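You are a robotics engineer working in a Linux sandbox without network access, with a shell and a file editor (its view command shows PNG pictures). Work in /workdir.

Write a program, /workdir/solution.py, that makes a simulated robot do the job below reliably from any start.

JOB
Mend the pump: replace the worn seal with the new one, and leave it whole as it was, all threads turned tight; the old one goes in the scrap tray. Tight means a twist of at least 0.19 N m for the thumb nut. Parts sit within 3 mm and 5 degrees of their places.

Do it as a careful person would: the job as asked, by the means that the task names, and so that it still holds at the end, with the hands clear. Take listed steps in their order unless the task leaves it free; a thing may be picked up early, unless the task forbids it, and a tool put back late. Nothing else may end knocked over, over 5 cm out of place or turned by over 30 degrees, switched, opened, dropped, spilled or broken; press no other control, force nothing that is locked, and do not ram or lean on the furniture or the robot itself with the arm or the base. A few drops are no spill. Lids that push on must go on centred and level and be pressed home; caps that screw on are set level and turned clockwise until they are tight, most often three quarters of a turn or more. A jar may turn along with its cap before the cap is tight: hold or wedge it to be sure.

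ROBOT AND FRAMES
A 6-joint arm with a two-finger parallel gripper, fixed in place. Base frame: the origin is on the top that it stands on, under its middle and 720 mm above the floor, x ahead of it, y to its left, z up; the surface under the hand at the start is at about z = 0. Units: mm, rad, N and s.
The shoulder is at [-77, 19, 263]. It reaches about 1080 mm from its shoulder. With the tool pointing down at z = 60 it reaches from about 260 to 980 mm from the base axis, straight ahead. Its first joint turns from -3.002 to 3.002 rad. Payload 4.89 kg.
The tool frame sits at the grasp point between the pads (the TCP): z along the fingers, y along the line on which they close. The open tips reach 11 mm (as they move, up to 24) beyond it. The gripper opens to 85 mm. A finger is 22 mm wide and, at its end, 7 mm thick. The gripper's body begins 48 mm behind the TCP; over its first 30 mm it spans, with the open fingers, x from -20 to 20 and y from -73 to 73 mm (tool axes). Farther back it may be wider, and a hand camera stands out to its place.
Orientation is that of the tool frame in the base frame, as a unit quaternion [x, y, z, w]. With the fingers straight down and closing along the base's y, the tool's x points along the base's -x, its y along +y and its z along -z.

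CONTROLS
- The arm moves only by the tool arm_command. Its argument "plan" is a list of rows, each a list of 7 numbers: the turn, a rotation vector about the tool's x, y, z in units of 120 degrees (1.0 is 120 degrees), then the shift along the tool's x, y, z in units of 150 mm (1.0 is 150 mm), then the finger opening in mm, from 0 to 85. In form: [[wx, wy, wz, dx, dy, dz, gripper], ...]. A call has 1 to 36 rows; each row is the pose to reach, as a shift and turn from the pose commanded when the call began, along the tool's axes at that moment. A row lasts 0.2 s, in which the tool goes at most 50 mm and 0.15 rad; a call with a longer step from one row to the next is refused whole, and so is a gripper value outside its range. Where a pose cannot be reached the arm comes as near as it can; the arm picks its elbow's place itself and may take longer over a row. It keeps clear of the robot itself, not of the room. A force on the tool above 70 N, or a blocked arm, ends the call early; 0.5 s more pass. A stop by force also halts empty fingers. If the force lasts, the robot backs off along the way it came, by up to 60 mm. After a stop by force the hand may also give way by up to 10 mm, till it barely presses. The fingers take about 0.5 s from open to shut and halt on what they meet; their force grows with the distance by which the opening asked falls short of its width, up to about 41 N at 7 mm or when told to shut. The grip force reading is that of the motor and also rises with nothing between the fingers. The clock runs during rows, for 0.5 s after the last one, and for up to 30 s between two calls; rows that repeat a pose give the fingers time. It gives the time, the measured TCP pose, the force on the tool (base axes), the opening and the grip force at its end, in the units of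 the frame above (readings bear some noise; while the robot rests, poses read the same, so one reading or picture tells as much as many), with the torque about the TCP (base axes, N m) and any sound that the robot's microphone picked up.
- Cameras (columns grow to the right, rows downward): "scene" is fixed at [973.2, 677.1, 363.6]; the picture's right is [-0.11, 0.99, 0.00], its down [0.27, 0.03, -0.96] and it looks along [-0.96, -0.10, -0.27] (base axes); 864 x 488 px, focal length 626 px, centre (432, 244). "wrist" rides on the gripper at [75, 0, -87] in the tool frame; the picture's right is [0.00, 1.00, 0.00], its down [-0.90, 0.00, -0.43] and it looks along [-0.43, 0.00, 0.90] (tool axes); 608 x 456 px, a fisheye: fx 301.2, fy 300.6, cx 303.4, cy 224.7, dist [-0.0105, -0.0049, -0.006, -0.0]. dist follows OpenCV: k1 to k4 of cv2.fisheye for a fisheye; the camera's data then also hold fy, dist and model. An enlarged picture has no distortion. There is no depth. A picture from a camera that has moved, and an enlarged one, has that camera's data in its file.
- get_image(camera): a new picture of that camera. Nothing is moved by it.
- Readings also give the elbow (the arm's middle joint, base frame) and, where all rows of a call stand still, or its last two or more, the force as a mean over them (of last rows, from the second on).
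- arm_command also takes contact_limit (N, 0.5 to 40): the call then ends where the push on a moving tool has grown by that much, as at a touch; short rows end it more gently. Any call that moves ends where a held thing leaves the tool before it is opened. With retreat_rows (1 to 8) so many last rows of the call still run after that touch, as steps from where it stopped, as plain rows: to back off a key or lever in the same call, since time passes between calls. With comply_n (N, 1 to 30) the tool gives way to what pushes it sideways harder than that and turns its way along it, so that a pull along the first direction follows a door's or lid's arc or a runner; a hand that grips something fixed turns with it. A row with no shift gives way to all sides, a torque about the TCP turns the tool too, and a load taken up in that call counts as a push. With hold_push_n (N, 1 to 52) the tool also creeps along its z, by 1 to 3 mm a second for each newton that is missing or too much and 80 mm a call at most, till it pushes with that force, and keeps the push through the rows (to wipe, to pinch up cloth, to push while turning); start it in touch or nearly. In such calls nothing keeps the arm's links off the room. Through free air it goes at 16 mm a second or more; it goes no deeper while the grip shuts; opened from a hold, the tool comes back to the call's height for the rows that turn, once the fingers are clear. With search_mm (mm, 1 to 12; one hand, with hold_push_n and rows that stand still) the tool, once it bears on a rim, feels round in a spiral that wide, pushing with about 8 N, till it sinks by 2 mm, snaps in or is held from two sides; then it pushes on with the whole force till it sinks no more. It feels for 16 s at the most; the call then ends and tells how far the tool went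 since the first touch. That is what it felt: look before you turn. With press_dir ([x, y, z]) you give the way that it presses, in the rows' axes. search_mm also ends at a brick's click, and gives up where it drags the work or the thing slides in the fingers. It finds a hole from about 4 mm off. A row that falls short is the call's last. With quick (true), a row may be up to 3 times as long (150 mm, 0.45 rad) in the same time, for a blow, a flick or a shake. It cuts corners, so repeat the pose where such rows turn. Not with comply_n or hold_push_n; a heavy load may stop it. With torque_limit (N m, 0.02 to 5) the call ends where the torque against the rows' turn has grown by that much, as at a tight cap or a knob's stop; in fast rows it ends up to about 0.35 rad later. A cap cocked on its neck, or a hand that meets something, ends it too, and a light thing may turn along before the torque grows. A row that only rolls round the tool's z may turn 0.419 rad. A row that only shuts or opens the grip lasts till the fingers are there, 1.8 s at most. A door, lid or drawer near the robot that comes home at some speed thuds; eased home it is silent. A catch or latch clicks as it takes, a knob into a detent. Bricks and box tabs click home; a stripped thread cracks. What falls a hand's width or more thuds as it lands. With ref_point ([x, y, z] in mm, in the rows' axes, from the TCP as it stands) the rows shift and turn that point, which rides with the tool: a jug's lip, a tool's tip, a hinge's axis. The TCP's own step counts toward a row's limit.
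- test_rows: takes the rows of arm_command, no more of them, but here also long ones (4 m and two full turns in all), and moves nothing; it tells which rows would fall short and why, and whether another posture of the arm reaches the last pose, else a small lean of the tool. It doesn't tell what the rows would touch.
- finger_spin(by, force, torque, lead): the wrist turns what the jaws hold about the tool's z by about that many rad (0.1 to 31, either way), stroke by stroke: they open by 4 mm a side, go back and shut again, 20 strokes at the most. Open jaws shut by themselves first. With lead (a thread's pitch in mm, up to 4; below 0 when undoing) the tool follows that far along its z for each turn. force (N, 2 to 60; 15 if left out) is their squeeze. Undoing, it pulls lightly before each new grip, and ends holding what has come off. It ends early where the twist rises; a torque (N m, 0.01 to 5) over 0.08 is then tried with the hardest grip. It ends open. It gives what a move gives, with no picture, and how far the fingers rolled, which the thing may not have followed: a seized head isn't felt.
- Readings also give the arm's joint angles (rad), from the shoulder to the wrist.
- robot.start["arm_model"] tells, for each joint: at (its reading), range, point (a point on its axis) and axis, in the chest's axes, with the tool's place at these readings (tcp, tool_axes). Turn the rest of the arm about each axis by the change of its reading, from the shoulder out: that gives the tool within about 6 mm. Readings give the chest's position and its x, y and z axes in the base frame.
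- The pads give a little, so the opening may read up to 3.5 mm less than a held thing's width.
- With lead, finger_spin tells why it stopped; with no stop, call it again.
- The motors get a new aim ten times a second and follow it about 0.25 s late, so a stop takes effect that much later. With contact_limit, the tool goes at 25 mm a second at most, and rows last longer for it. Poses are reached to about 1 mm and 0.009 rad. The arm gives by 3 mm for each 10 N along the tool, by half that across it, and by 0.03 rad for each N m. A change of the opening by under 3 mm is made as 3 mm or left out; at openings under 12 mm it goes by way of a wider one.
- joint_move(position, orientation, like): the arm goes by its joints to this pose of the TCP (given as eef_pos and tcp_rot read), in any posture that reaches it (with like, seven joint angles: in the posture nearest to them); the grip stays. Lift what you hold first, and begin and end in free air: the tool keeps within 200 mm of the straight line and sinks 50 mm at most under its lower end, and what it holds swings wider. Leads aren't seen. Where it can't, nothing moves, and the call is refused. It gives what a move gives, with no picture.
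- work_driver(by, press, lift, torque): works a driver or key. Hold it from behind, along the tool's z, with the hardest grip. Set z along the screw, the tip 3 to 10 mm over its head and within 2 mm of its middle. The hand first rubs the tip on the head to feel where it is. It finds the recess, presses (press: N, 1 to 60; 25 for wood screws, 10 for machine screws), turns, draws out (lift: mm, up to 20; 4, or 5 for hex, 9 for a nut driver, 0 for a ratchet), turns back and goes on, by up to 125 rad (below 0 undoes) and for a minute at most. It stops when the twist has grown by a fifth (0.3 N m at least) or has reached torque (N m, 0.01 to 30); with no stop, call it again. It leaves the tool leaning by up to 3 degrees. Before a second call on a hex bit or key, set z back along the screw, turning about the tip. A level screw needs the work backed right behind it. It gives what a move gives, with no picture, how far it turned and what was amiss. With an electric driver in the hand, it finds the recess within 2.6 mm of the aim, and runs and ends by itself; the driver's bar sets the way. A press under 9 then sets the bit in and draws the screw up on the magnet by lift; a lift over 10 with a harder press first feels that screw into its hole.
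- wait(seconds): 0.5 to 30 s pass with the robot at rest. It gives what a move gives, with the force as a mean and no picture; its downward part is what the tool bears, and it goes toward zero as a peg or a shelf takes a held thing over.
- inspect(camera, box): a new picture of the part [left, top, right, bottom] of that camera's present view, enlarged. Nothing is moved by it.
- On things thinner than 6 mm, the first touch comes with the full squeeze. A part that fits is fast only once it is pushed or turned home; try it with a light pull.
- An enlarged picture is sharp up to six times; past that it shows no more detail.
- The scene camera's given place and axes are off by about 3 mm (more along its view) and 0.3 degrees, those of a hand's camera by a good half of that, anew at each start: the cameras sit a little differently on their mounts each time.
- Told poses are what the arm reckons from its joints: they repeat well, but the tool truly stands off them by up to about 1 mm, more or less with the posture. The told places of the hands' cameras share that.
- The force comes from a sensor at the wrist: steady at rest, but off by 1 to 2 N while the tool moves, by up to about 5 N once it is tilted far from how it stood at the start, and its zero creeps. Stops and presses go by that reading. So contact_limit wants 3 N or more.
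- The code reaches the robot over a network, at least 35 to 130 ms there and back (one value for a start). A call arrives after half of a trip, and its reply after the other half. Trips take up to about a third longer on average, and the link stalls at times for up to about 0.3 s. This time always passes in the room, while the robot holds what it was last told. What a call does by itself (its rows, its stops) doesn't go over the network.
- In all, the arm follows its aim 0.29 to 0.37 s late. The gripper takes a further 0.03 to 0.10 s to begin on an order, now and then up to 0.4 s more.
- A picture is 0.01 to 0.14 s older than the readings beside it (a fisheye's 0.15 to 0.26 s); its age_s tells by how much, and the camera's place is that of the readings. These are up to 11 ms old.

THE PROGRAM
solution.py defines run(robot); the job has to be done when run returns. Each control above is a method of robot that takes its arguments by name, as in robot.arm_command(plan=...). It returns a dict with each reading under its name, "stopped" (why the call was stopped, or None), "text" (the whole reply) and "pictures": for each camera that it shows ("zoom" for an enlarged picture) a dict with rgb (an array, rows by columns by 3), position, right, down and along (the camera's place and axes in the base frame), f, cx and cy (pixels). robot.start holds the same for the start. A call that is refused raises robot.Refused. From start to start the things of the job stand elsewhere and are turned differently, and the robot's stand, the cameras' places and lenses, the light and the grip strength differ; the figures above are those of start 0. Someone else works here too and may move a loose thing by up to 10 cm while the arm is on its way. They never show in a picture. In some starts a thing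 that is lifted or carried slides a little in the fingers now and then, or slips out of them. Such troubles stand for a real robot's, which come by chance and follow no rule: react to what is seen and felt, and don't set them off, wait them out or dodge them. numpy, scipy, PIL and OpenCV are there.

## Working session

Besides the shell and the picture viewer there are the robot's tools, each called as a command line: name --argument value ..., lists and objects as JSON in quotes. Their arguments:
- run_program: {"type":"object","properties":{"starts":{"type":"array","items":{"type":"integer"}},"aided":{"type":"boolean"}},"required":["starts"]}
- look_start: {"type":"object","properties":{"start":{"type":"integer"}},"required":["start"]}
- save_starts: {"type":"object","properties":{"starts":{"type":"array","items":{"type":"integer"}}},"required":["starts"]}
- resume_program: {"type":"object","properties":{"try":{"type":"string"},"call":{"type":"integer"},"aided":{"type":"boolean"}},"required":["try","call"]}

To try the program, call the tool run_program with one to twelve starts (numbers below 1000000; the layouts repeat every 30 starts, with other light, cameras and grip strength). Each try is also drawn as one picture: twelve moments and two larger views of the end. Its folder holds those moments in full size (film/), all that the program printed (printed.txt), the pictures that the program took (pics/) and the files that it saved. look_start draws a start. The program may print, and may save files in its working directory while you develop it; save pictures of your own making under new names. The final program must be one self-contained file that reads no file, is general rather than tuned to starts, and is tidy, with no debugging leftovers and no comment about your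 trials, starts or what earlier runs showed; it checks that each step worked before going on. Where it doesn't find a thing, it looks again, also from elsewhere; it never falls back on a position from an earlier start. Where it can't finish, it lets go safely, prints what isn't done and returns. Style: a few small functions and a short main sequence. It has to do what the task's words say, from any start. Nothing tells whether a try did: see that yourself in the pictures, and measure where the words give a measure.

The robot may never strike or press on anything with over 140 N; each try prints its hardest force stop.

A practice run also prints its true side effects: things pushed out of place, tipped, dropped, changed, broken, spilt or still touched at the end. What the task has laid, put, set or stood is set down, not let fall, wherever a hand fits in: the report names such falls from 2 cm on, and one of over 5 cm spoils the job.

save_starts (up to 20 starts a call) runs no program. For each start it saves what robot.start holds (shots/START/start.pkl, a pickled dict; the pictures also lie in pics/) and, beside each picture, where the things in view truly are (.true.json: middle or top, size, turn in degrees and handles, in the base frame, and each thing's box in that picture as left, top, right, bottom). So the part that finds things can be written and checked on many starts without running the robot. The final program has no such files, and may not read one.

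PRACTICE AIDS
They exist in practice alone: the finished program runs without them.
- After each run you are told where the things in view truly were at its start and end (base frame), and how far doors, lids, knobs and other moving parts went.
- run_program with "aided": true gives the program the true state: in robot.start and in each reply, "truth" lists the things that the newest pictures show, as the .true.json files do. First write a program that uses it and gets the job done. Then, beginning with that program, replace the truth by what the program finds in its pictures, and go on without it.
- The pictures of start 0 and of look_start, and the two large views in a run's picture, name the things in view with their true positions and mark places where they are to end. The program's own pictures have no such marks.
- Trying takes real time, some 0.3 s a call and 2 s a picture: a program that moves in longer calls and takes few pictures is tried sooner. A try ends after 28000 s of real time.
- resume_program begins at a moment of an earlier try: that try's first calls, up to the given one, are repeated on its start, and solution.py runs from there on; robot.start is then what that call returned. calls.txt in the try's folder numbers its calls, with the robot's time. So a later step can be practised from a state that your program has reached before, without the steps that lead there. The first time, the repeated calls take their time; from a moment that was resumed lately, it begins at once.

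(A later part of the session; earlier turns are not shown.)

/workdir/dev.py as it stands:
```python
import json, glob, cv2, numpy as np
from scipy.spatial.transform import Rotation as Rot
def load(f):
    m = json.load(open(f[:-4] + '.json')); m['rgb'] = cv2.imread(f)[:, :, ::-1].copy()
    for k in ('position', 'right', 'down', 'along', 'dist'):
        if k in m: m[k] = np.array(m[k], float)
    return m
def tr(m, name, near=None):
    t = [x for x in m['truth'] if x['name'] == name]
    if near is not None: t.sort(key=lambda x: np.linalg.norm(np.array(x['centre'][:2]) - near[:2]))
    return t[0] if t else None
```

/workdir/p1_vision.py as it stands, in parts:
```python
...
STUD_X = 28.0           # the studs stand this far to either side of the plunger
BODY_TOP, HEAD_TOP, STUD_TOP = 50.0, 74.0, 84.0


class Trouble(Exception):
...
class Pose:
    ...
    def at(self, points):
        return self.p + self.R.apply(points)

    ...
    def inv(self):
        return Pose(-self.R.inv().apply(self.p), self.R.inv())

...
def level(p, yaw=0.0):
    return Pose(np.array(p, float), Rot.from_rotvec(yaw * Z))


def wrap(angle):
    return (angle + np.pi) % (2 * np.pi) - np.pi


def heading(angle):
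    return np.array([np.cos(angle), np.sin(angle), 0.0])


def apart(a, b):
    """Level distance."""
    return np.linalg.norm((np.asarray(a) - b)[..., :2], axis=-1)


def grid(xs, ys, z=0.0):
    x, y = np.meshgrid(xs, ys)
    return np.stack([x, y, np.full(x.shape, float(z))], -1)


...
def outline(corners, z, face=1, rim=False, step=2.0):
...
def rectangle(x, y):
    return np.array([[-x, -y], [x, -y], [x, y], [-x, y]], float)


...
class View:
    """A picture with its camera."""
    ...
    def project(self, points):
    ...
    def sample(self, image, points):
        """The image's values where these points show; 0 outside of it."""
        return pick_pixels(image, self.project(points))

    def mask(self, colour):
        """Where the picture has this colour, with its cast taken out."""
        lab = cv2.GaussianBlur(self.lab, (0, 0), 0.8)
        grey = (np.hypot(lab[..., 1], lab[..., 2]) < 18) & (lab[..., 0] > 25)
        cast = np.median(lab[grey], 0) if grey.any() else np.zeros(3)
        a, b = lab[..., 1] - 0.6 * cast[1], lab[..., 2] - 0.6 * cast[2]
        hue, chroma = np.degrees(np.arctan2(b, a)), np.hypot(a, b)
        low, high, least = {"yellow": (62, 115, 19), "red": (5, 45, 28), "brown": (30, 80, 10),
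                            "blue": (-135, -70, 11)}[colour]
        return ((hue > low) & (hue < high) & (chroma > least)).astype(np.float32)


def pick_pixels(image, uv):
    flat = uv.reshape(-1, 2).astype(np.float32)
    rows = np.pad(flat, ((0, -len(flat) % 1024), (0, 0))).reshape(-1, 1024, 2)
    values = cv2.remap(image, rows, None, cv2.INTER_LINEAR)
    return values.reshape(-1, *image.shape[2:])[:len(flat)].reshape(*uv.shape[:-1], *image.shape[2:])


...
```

View /workdir/v/a.png

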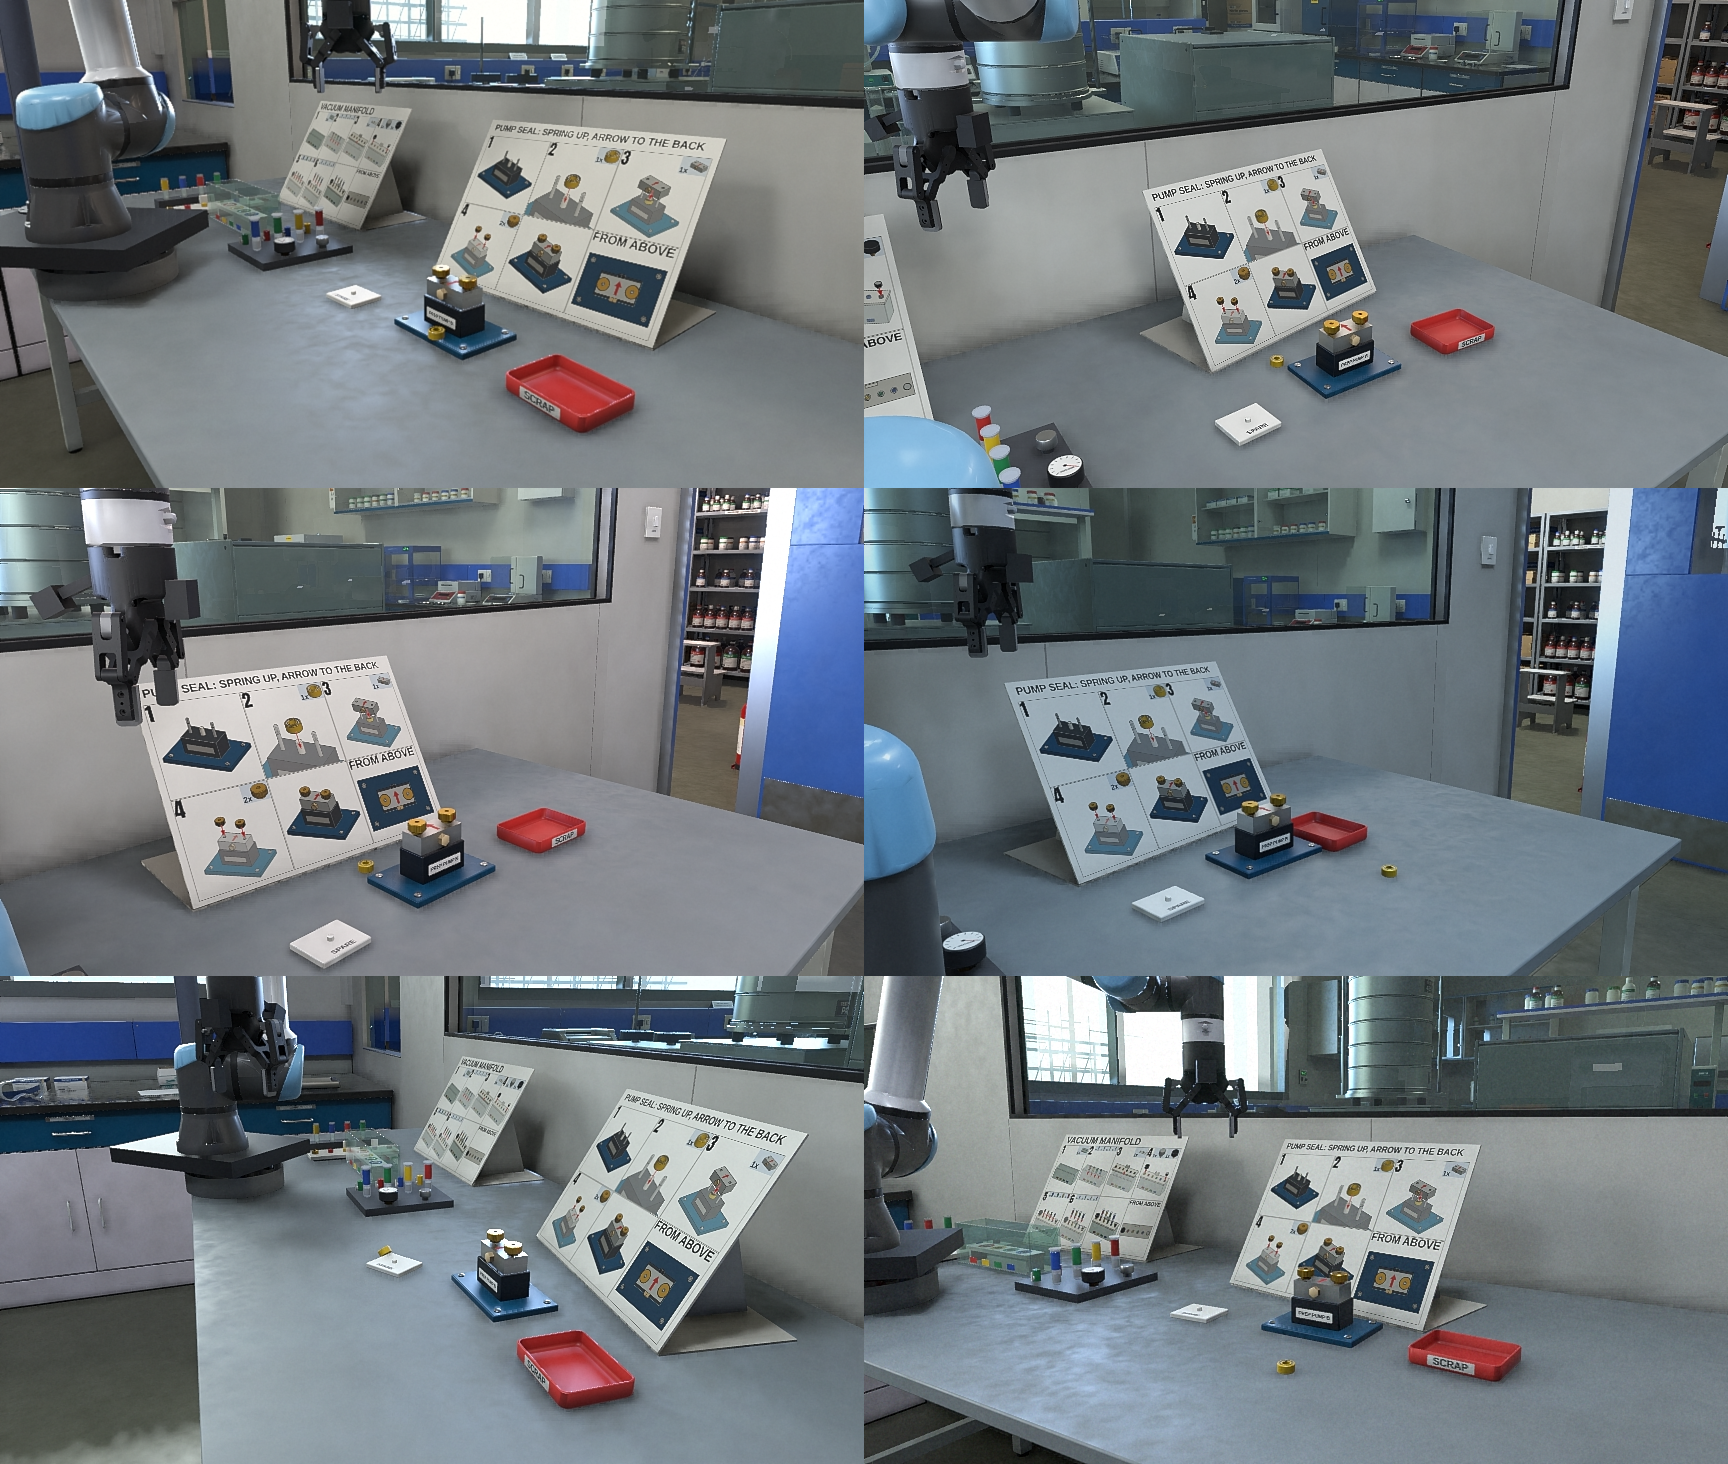

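View /workdir/v/b.png

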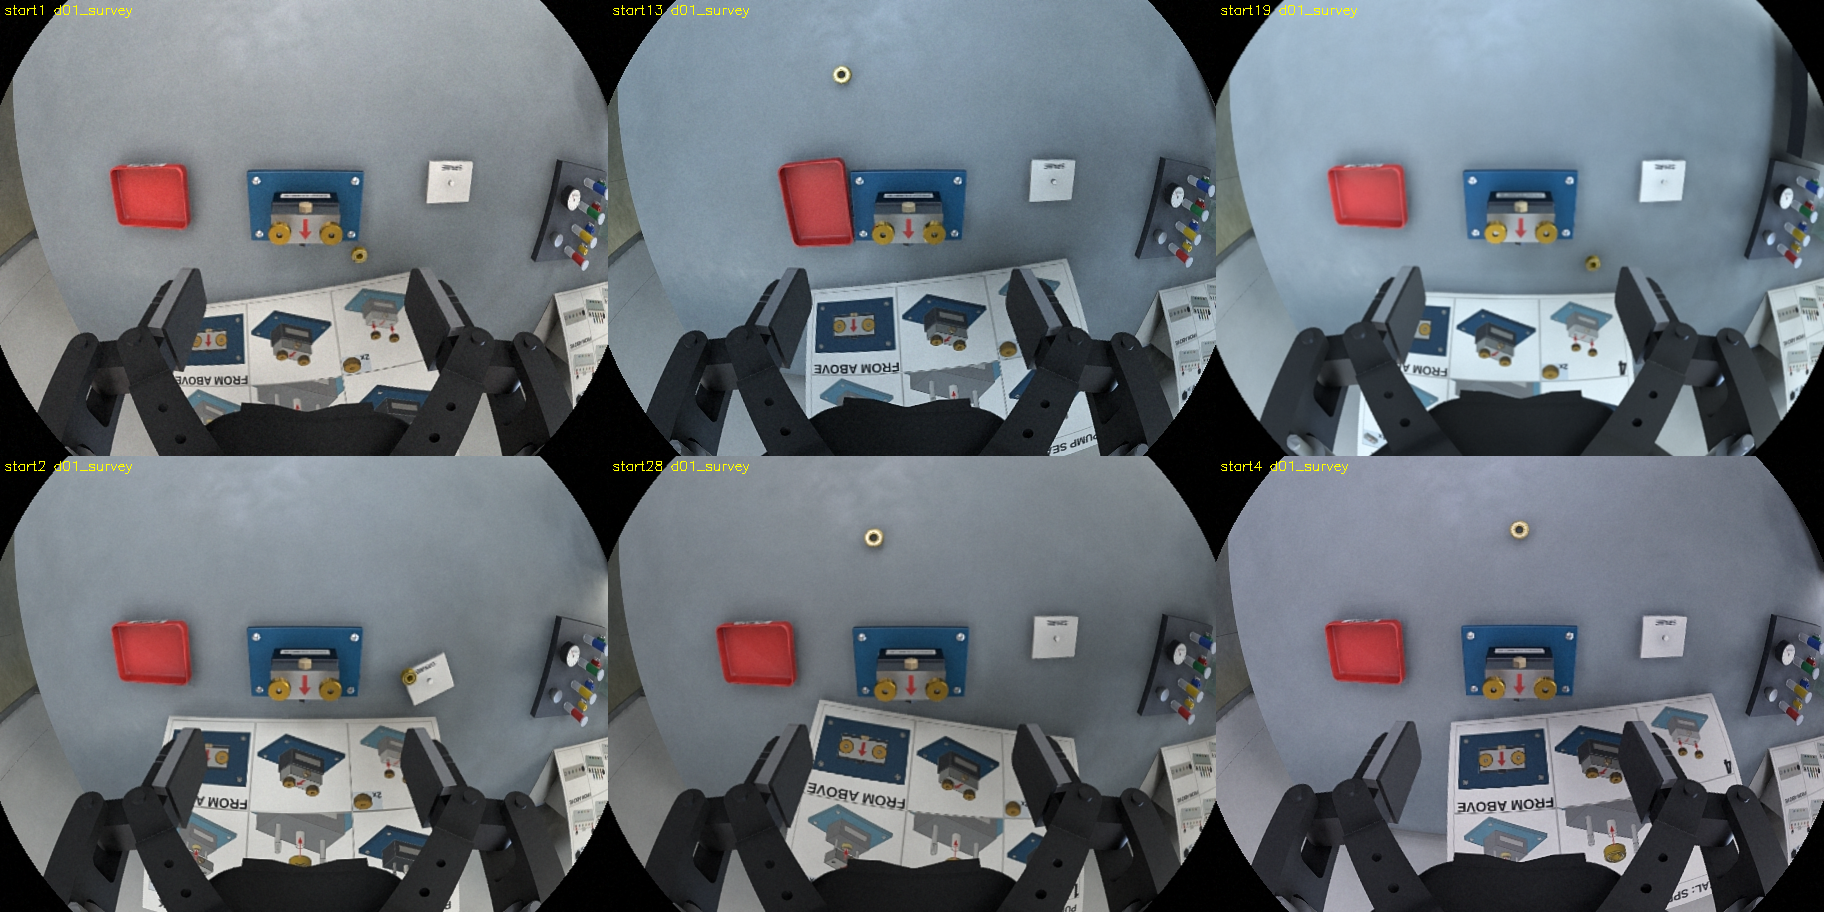

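```bash
cd /workdir; cat >> dev.py <<'E'
import pickle
def scene(s, cam='scene'):
    st = pickle.load(open(f'shots/{s}/start.pkl', 'rb')); m = dict(st['pictures'][cam])
    t = json.load(open(f'shots/{s}/pics/000_scene.true.json')); m['truth'] = t if isinstance(t, list) else t.get('things', t)
    return m
E
head -c 600 shots/0/pics/000_scene.true.json; echo; cat > t3.py <<'E'
from dev import *
from p1_vision import *
np.set_printoptions(precision=2, suppress=True, linewidth=200)
def hsv(m):
    rgb = cv2.GaussianBlur(m['rgb'].astype(np.float32)/255, (0,0), .7)
    h = cv2.cvtColor(rgb, cv2.COLOR_RGB2HSV)
    grey = np.median(rgb[(h[...,1] < .35) & (h[...,2] > .25)], 0)
    return cv2.cvtColor(rgb/grey*.5, cv2.COLOR_RGB2HSV), grey
ring = lambda r: np.array([r*heading(a) for a in np.arange(24)*np.pi/12])
st = {}
pics = [('S', scene(s)) for s in range(30)] + [('W', load(f)) for f in glob.glob('runs/012_start*/d*.png') if any(k in f for k in ('survey', 'over_', 'tray_after', 'worn_on'))]
for src, m in pics:
    v = View(m); H, g = hsv(m)
    def add(k, P):
        uv = v.project(P)
        if (uv < 0).any() or (uv[:,0] > H.shape[1]-1).any() or (uv[:,1] > H.shape[0]-1).any(): return
        x = H[uv[:,1].round().astype(int), uv[:,0].round().astype(int)]; x[:,0] = (x[:,0] + 60) % 360 - 60
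        st.setdefault(src + ' ' + k, []).append(np.median(x, 0))
    for t in m['truth']:
        if 'centre' not in t: continue
        c = np.array(t['centre'], float)
        if t['name'] == 'thumb nut': add('nut', c + ring(8) + 7*Z)
        if t['name'] in ('new seal', 'worn seal'): add(t['name'], c + ring(9) + 5*Z)
        if t['name'] == 'scrap tray': add('tray', c + ring(25) + 4*Z)
        if t['name'] == 'seal rest': add('rest', c + ring(18))
        if t['name'] == 'pump head' and c[2] > 60:
            P = level(c*[1,1,0], np.radians(t['yaw'])); add('plate', P.at(outline(rectangle(58, 43), 10)[:,0]))
            add('arrow', P.at(np.array([[0, y, 74.] for y in range(-5, 8)])))
for k, x in sorted(st.items()):
    print(f'{k:14}', len(x), *[np.percentile(np.array(x)[:, i], [0, 10, 50, 90, 100]) for i in range(3)])
E
python3 t3.py
```

```text
{"time_s": 0.0, "things": [{"name": "new seal", "centre": [203.0, 595.0, 16.0], "size": [22.0, 22.0, 11.0], "yaw": 133.0, "tilt": 0, "foot_top_z": [10.0, 21.0], "box": [428, 326, 444, 340]}, {"name": "pump head", "centre": [163.0, 615.0, 62.0], "size": [76.0, 52.0, 24.0], "yaw": 45.0, "tilt": 0, "foot_top_z": [50.0, 74.0], "box": [427, 275, 483, 310]}, {"name": "thumb nut", "centre": [143.0, 595.0, 82.0], "size": [25.0, 25.0, 15.0], "yaw": 45.0, "tilt": 0, "foot_top_z": [74.0, 89.0], "box": [432, 265, 450, 279]}, {"name": "thumb nut", "centre": [182.0, 635.0, 82.0], "size": [25.0, 25.0, 15.0],
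S arrow        30 [ -8.7    2.55  27.76 194.45 220.19] [0.04 0.09 0.24 0.48 0.72] [0.33 0.41 0.66 0.85 0.91]
S new seal     30 [ 28.3   38.54  43.22 206.66 221.32] [0.04 0.07 0.29 0.57 0.66] [0.19 0.51 0.59 0.71 0.83]
S nut          60 [ 31.69  33.98  38.43  43.07 210.63] [0.04 0.1  0.4  0.65 0.77] [0.27 0.38 0.61 0.9  1.09]
S plate        30 [205.23 206.11 208.38 211.93 213.88] [0.23 0.28 0.35 0.47 0.58] [0.25 0.34 0.38 0.5  0.56]
S rest         19 [ 6.94 15.16 27.17 38.5  88.01] [0.03 0.03 0.06 0.08 0.11] [0.77 0.79 0.87 0.92 1.  ]
S tray         6 [-3.69 -3.51 -1.97  2.    2.76] [0.59 0.59 0.63 0.65 0.65] [0.69 0.7  0.74 0.77 0.79]
W arrow        20 [-6.1   0.02  1.59  6.52 23.78] [0.04 0.06 0.55 0.66 0.67] [0.09 0.15 0.58 0.61 0.73]
W new seal     36 [-11.66  21.41  39.39  43.02 256.5 ] [0.03 0.05 0.3  0.52 0.57] [0.13 0.21 0.55 0.71 0.95]
W nut          64 [ 19.52  37.74  38.46  40.78 251.12] [0.03 0.45 0.74 0.77 0.77] [0.05 0.39 0.54 0.63 1.21]
W plate        20 [202.39 203.97 204.79 207.97 211.93] [0.06 0.09 0.47 0.67 0.68] [0.21 0.23 0.37 0.38 0.4 ]
W rest         32 [21.65 23.37 27.16 30.82 36.61] [0.04 0.07 0.1  0.12 0.13] [0.18 0.37 0.73 0.87 0.95]
W tray         32 [  0.62   0.83   1.47   3.35 102.75] [0.03 0.06 0.68 0.71 0.74] [0.18 0.32 0.68 0.72 0.74]
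W worn seal    32 [  2.37   5.53  14.83  22.3  200.01] [0.01 0.4  0.47 0.63 0.68] [0.17 0.22 0.35 0.57 0.74]
```

```bash
cd /workdir; python3 - <<'E'
import re
s = open('p1_vision.py').read()
a = s.index('    def mask(self, colour):'); b = s.index('def pick_pixels')
s = s[:a] + '''    def mask(self, colour):
        """Where the picture has this colour, once its greys are balanced."""
        rgb = cv2.GaussianBlur(self.rgb, (0, 0), 0.7)
        _, saturation, value = cv2.split(cv2.cvtColor(rgb, cv2.COLOR_RGB2HSV))
        grey = np.median(rgb[(saturation < 0.35) & (value > 0.25)], 0)
        hue, saturation, value = cv2.split(cv2.cvtColor(rgb / grey, cv2.COLOR_RGB2HSV))
        middle, spread, least = COLOURS[colour]
        return ((abs((hue - middle + 180) % 360 - 180) < spread) & (saturation > least) & (value > 0.3)).astype(np.float32)


''' + s[b:]
s = s.replace("BODY_TOP, HEAD_TOP, STUD_TOP = 50.0, 74.0, 84.0\n", '''BODY_TOP, HEAD_TOP, STUD_TOP = 50.0, 74.0, 84.0
COLOURS = {"yellow": (45, 17, 0.27), "red": (0, 13, 0.42), "brown": (16, 12, 0.3), "blue": (208, 18, 0.4)}  # hue, +-, saturation
''')
open('p1_vision.py','w').write(s)
E
cat > t4.py <<'E'
from dev import *
from p1_vision import *
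def show(m):
    v = View(m); o = (m['rgb'][:, :, ::-1]*.35).astype(np.uint8)
    for c, col in (('blue', (255,80,0)), ('brown', (255,0,255)), ('yellow', (0,255,255)), ('red', (0,0,255))): o[v.mask(c) > 0] = col
    return o
ims = [show(scene(s)) for s in (0,1,6,13,21,28)]
cv2.imwrite('v/a.png', np.vstack([np.hstack(ims[i:i+2]) for i in (0,2,4)]))
ims = [show(load(f)) for f in sorted(glob.glob('runs/012_start*/d*survey.png'))[::2] + sorted(glob.glob('runs/012_start*/d*tray_after.png'))[:3]]
cv2.imwrite('v/b.png', np.vstack([np.hstack(ims[i:i+3]) for i in (0,3,len(ims)-3)]))
E
python3 t4.py
```

```text
(no output)
```

View /workdir/v/a.png

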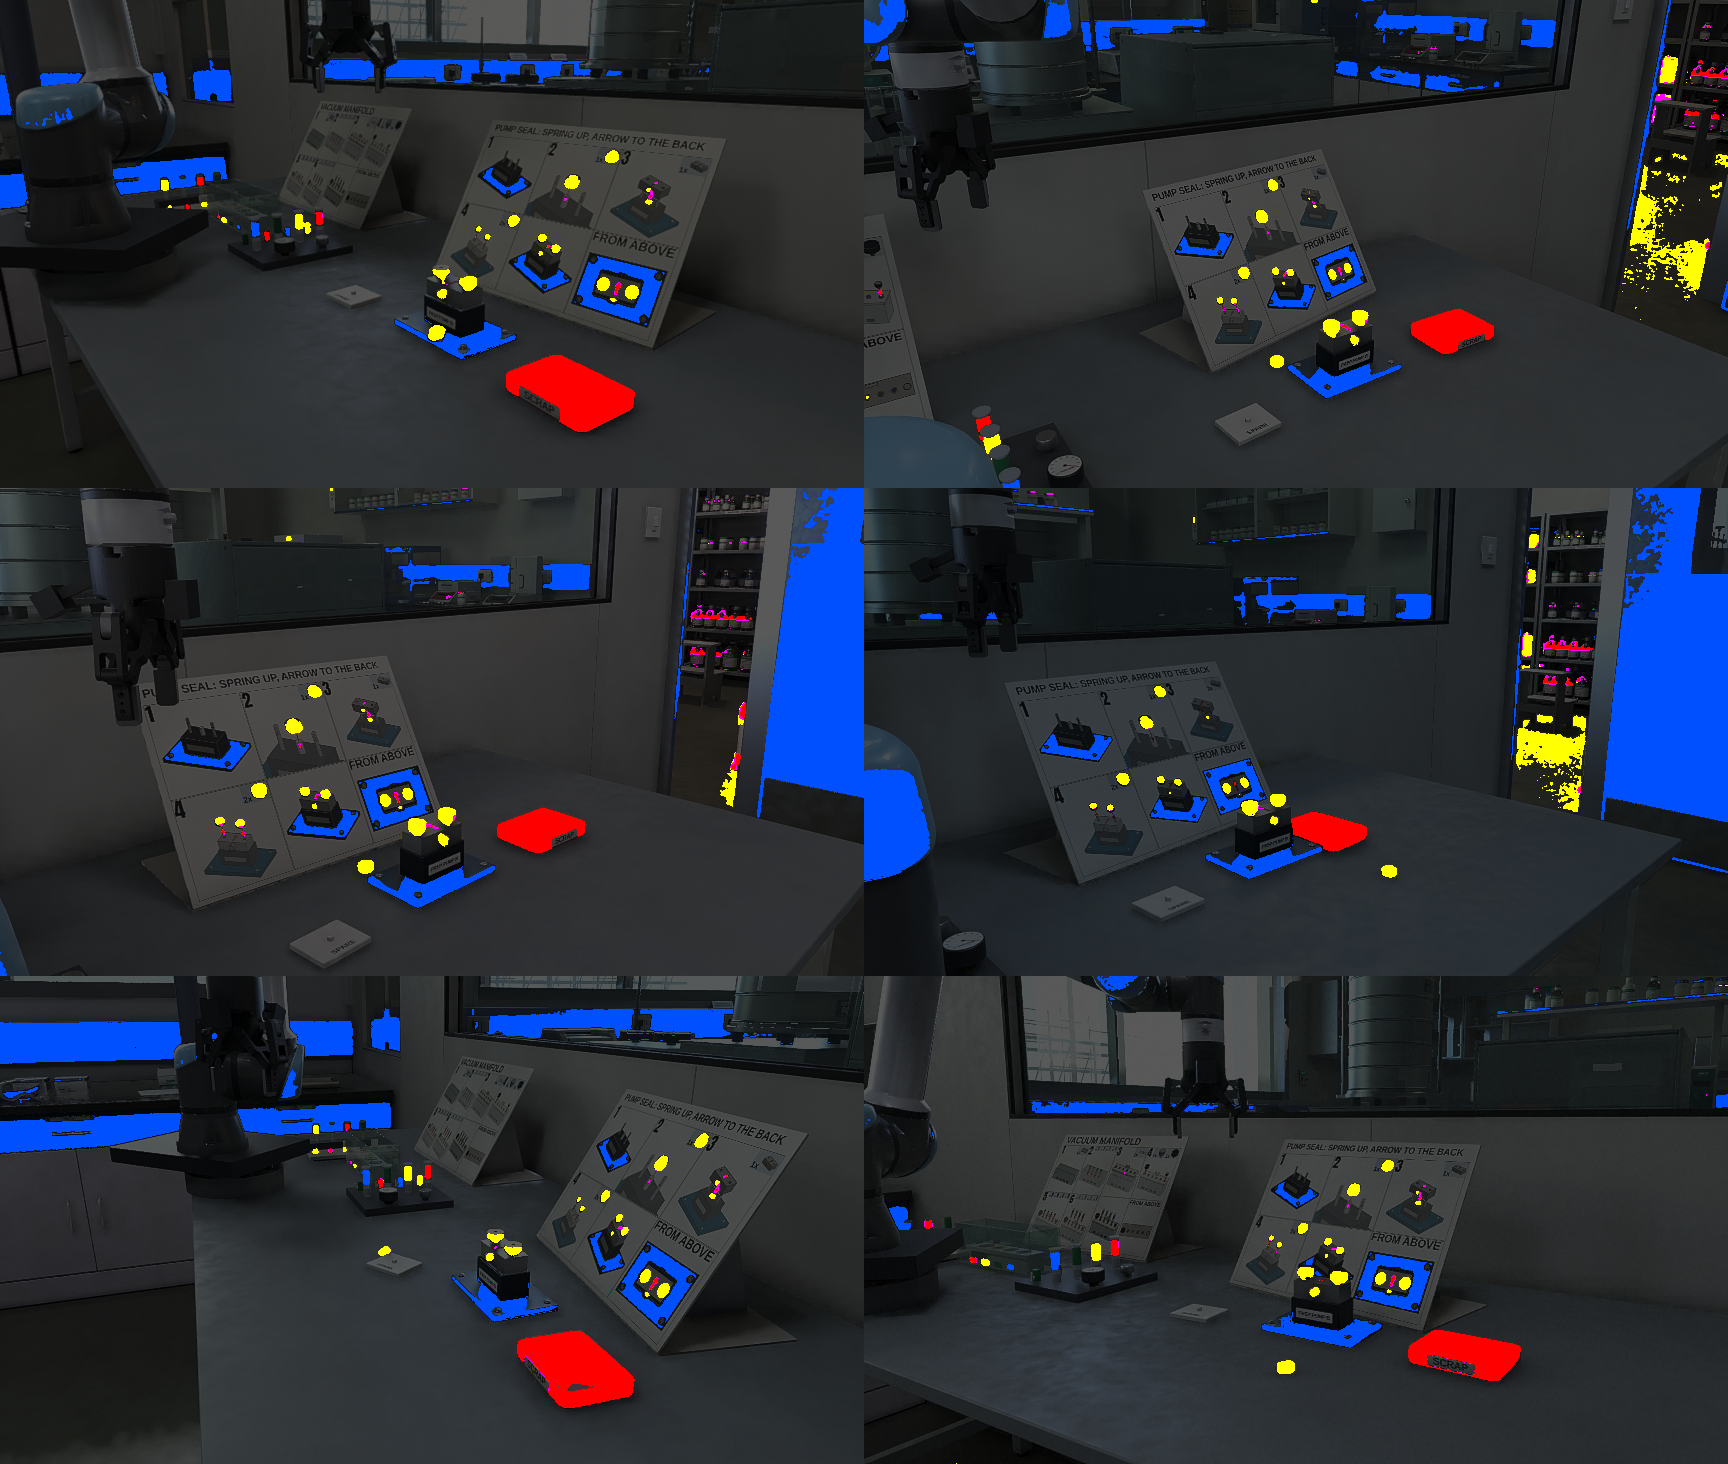

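View /workdir/v/b.png

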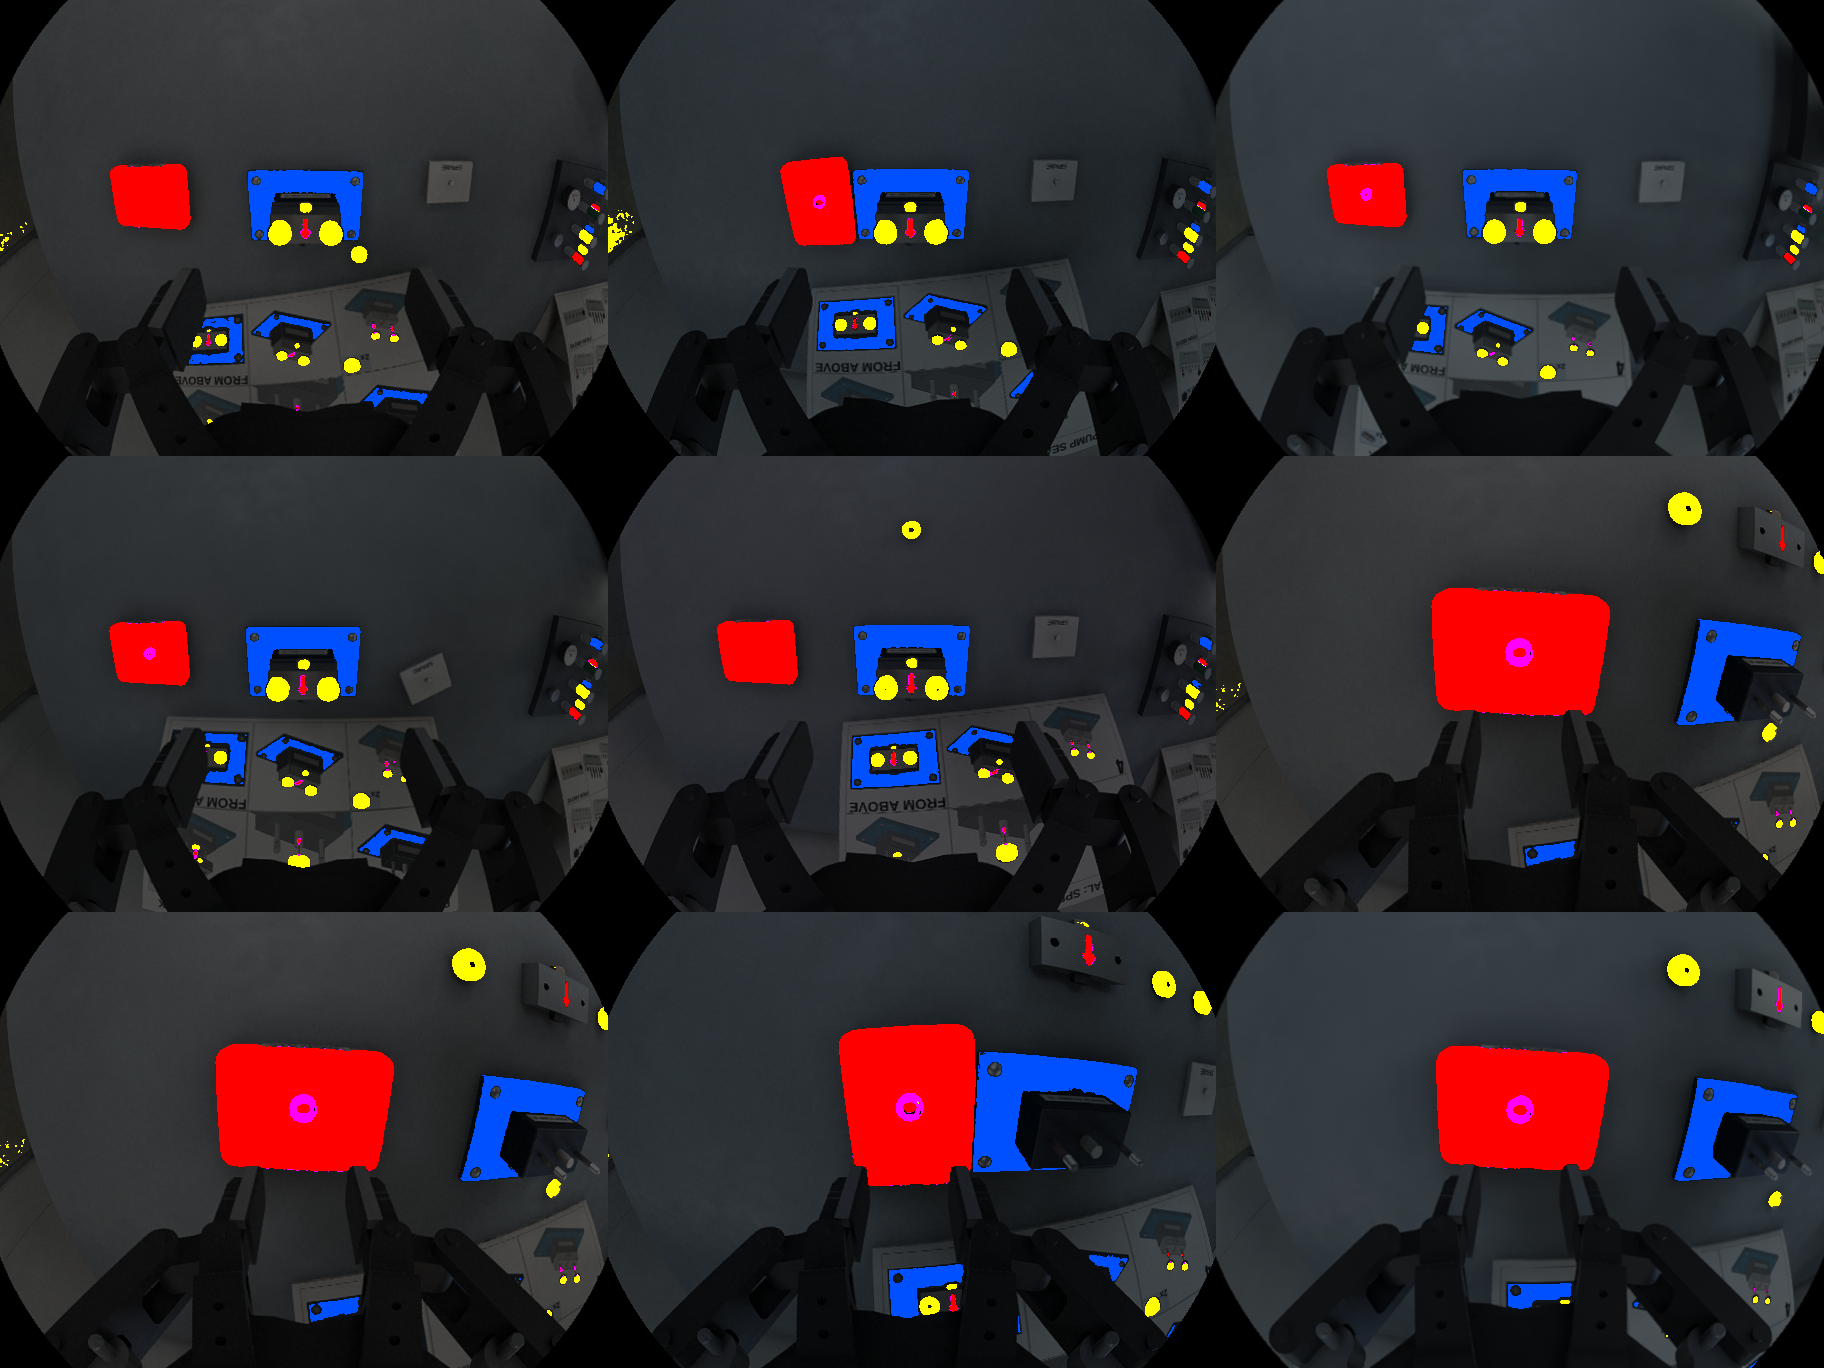

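```bash
cd /workdir
cat >> p1_vision.py <<'E'


def spot_pump(view):
    """The pump's rough pose, but for a half turn: two brass nuts over a blue plate.  None if it isn't in view."""
    yellow, blue = view.mask("yellow"), view.mask("blue")
    cells = grid(np.arange(-1050, 1050, 4), np.arange(-1050, 1050, 4)).reshape(-1, 3)
    nuts = cells[(view.sample(yellow, cells + 84 * Z) > 0.5) & (apart(cells, 0) < 1050)]
    inside = np.concatenate([outline(rectangle(71, 46), z, step=10)[:, 0] for z in (5, 10)])
    outside = outline(rectangle(86, 61), 5, step=10)[:, 0]
    best, pose = 0.3, None
    for yaw in np.arange(0, np.pi, 0.05):
        middles = nuts + STUD_X * heading(yaw)
        middles = middles[view.sample(yellow, middles + STUD_X * heading(yaw) + 84 * Z) > 0.5]
        if len(middles):
            share = [view.sample(blue, middles[:, None] + level(0, yaw).at(p)).mean(1) for p in (inside, outside)]
            score = share[0] - 1.5 * share[1]
            if score.max() > best:
                best, pose = score.max(), level(middles[score.argmax()], yaw)
    return pose, best
E
cat > t5.py <<'E'
from dev import *
from p1_vision import *
import time
np.set_printoptions(precision=1, suppress=True, linewidth=200)
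for s in range(30):
    m = scene(s); t = tr(m, 'pump head'); t0 = time.time()
    p, sc = spot_pump(View(m)); dt = time.time() - t0
    g = level([*t['centre'][:2], 0], np.radians(t['yaw'])); n = tr(m, 'new seal'); tray = tr(m, 'scrap tray'); lf = tr(m, 'leaflet')
    pw, sw = spot_pump(View(scene(s, 'wrist')))
    print(s, None if p is None else (p.p - g.p, round(np.degrees(wrap(2*(p.yaw - g.yaw))/2))), round(sc, 2), '%.2fs' % dt, '| wrist', None if pw is None else (round(apart(pw.p, g.p)), round(sw, 2)),
          '| seal', g.inv().at(n['centre']), round(apart(n['centre'], 0)), n['tilt'], 'tray r', round(apart(tray['centre'], 0)), 'leaf', g.inv().at(lf['centre'])[:2], lf['yaw'] - t['yaw'])
st = pickle.load(open('shots/0/start.pkl', 'rb')); print(st['arm_model'])
E
python3 t5.py
```

```text
Traceback (most recent call last):
  File "/workdir/t5.py", line 11, in <module>
    '| seal', g.inv().at(n['centre']), round(apart(n['centre'], 0)), n['tilt'], 'tray r', round(apart(tray['centre'], 0)), 'leaf', g.inv().at(lf['centre'])[:2], lf['yaw'] - t['yaw'])
                                                                                                      ~~~~^^^^^^^^^^
TypeError: 'NoneType' object is not subscriptable
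```

```bash
cd /workdir; sed -i "s/tray = tr(m, 'scrap tray');/tray = tr(m, 'scrap tray') or {'centre': [0,0,0]};/; s/lf = tr(m, 'leaflet')/lf = tr(m, 'leaflet') or {'centre': [0,0,0], 'yaw': 0}/" t5.py; python3 t5.py; python3 -c "
import json;print([t['name'] for t in json.load(open('shots/0/pics/000_scene.true.json'))['things']])"
```

```text
0 (array([-6.5,  4. ,  0. ]), 4) 0.45 0.18s | wrist None | seal [ 14.1 -42.4  16. ] 629 0 tray r 0 leaf [ -6.4 242.5] 4.0
1 (array([-2.5, -8.9,  0. ]), -2) 0.51 0.09s | wrist (6, np.float32(0.68)) | seal [-77.8  73.5   6. ] 695 0 tray r 0 leaf [-759.4  288.5] 0.0
2 (array([ 8.5, -7.9,  0. ]), 1) 0.57 0.10s | wrist (4, np.float32(0.8)) | seal [-144.2   15.6   14. ] 607 0 tray r 0 leaf [  4.2 185.3] 0.0
3 (array([ 0.5, 11.1,  0. ]), 1) 0.52 0.09s | wrist None | seal [-118.1   30.4    6. ] 568 0 tray r 858 leaf [ 21.9 212.8] 6.0
4 (array([-4.6, -6.1,  0. ]), 3) 0.61 0.09s | wrist (4, np.float32(0.61)) | seal [   1.4 -171.1    6. ] 668 0 tray r 0 leaf [-649.8 -320.3] 45.0
5 (array([-3.5,  3.1,  0. ]), 1) 0.53 0.08s | wrist (1, np.float32(0.65)) | seal [-37.5 -95.5   6. ] 637 0 tray r 905 leaf [-11.3 261.6] 4.0
6 (array([-3.5, -3.9,  0. ]), 1) 0.5 0.08s | wrist None | seal [-50.2  81.3   6. ] 722 0 tray r 0 leaf [-649.8 -320.3] -45.0
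7 (array([-16.5,  -0.9,   0. ]), 1) 0.53 0.09s | wrist (1, np.float32(0.66)) | seal [-87.  -30.4   6. ] 590 0 tray r 0 leaf [-133.6  214.3] 10.0
8 (array([-3.7, -5.1,  0. ]), 0) 0.66 0.08s | wrist (7, np.float32(0.33)) | seal [-116.7  -12.     6. ] 616 0 tray r 0 leaf [-649.8 -320.3] 45.0
9 (array([-8.5, -8.9,  0. ]), 1) 0.45 0.08s | wrist None | seal [-217.1 -145.     6. ] 421 0 tray r 0 leaf [ 24.7 207.2] -12.0
10 (array([-11.5,  -8.9,   0. ]), 1) 0.51 0.08s | wrist None | seal [-116.7   37.5    6. ] 616 0 tray r 0 leaf [-650.5 -270.1] -45.0
11 (array([12.5, -0.9,  0. ]), 1) 0.44 0.08s | wrist (3, np.float32(0.49)) | seal [  77.8 -186.7    6. ] 733 0 tray r 0 leaf [-650.5 -270.1] -45.0
12 (array([-1.6, -3. ,  0. ]), -5) 0.53 0.11s | wrist (2, np.float32(0.46)) | seal [100.4  19.8   6. ] 758 0 tray r 858 leaf [ 12.  198.7] 7.0
13 (array([ -2.5, -20.9,   0. ]), -2) 0.52 0.08s | wrist (1, np.float32(0.66)) | seal [  79.9 -174.7    6. ] 744 0 tray r 0 leaf [-59.4 212.1] 8.0
14 (array([-15.5,   0.1,   0. ]), 1) 0.66 0.09s | wrist (5, np.float32(0.37)) | seal [ -78.5 -145.     6. ] 598 0 tray r 0 leaf [-43.1 180.3] -1.0
15 (array([ 0.5, -7.9,  0. ]), 1) 0.46 0.08s | wrist None | seal [-153.4 -160.5    6. ] 521 0 tray r 0 leaf [-649.8 -320.3] -45.0
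16 (array([ 0.5, -8.9,  0. ]), 1) 0.66 0.08s | wrist (1, np.float32(0.83)) | seal [-127.3  -33.9    6. ] 574 0 tray r 0 leaf [-650.5 -270.1] -45.0
17 (array([ 1.5, -8.9,  0. ]), -2) 0.58 0.08s | wrist (3, np.float32(0.86)) | seal [-106.1  -93.3    6. ] 589 0 tray r 0 leaf [-70.  217.1] 11.0
18 (array([23.5,  2.1,  0. ]), 1) 0.36 0.08s | wrist (1, np.float32(0.47)) | seal [  96.9 -163.3    6. ] 656 0 tray r 0 leaf [-113.8  256.7] -4.0
19 (array([ 4.6, -6. ,  0. ]), -1) 0.53 0.08s | wrist None | seal [-109.   93.    6.] 611 0 tray r 0 leaf [-600. -270.] 90.0
20 (array([12.5, -4.9,  0. ]), 1) 0.58 0.08s | wrist None | seal [  -7.1 -183.8    6. ] 599 0 tray r 0 leaf [-599.6 -270.1] -45.0
21 (array([-6.5, -6.9,  0. ]), 1) 0.41 0.08s | wrist (11, np.float32(0.52)) | seal [-198.7 -119.5   11. ] 587 42 tray r 0 leaf [-750.2 -320.3] -45.0
22 (array([4.5, 3.1, 0. ]), 1) 0.38 0.08s | wrist (3, np.float32(0.57)) | seal [120.2  43.8   6. ] 832 0 tray r 905 leaf [-16.3 255.3] -3.0
23 (array([-13.5,  -2.9,   0. ]), 1) 0.66 0.09s | wrist (3, np.float32(0.59)) | seal [  70.  -153.4    6. ] 828 0 tray r 0 leaf [-749.5 -270.1] -45.0
24 (array([ 1.5, -1.9,  0. ]), -2) 0.58 0.08s | wrist None | seal [ 123.7 -166.2    6. ] 731 0 tray r 0 leaf [-599.6 -270.1] -45.0
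25 (array([ 1.5, -8.9,  0. ]), -2) 0.31 0.09s | wrist (4, np.float32(0.65)) | seal [-114.6  -87.7    6. ] 584 0 tray r 0 leaf [-649.8 -320.3] -45.0
26 (array([-1.5, -4.9,  0. ]), 1) 0.41 0.08s | wrist (6, np.float32(0.64)) | seal [111.7 -59.4   6. ] 711 0 tray r 827 leaf [-550.1 -319.6] -45.0
27 (array([-5.4, -8. ,  0. ]), -1) 0.47 0.08s | wrist (5, np.float32(0.49)) | seal [ 16. -92.   6.] 610 0 tray r 826 leaf [-550. -320.] 90.0
28 (array([ 9.5, -2. ,  0. ]), 4) 0.59 0.09s | wrist (1, np.float32(0.49)) | seal [  44.5 -163.3    6. ] 801 0 tray r 0 leaf [-53.7 190.9] -11.0
29 (array([12.5,  0.1,  0. ]), 1) 0.55 0.09s | wrist (2, np.float32(0.68)) | seal [-197.3   48.8    6. ] 584 0 tray r 0 leaf [-759.4  288.5] 0.0
{'at': [1.4296, -0.12898, 0.0, 1.98915, 1.86017, 1.57045, 1.42995], 'range': [[-2.96706, 2.96706], [-1.65806, 1.95477], [0.0, 0.0], [0.03491, 2.86234], [-1.15192, 4.76475], [-2.96706, 2.96706], [-3.05433, 3.05433]], 'point': [[60.0, 0.0, 0.0], [-76.6, 19.4, 0.0], [-76.6, 19.4, 0.0], [45.4, -53.1, 421.5], [98.3, 318.8, 309.6], [-27.5, 336.7, 309.6], [-13.4, 435.7, 209.6]], 'axis': [[0.0, 0.0, 1.0], [-0.99, 0.1408, 0.0], [0.0, 0.0, 0.0], [-0.99, 0.1408, 0.0], [0.99, -0.1408, 0.0], [-0.1408, -0.99, 0.0001], [-0.0003, 0.0, -1.0]], 'slides': [False, False, False, False, False, False, False], 'tcp': [-13.5, 435.7, 67.6], 'tool_axes': [[-1.0, 0.0003, 0.0003], [0.0003, 1.0, 0.0], [-0.0003, 0.0, -1.0]]}
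['new seal', 'pump head', 'thumb nut', 'thumb nut', 'scrap', 'seal rest', 'vacuum gauge', 'bleed screw', 'green cartridge', 'yellow cartridge', 'blue cartridge', 'red cartridge', 'fittings holder', 'leaflet', 'red stopcock', 'blue stopcock']
```

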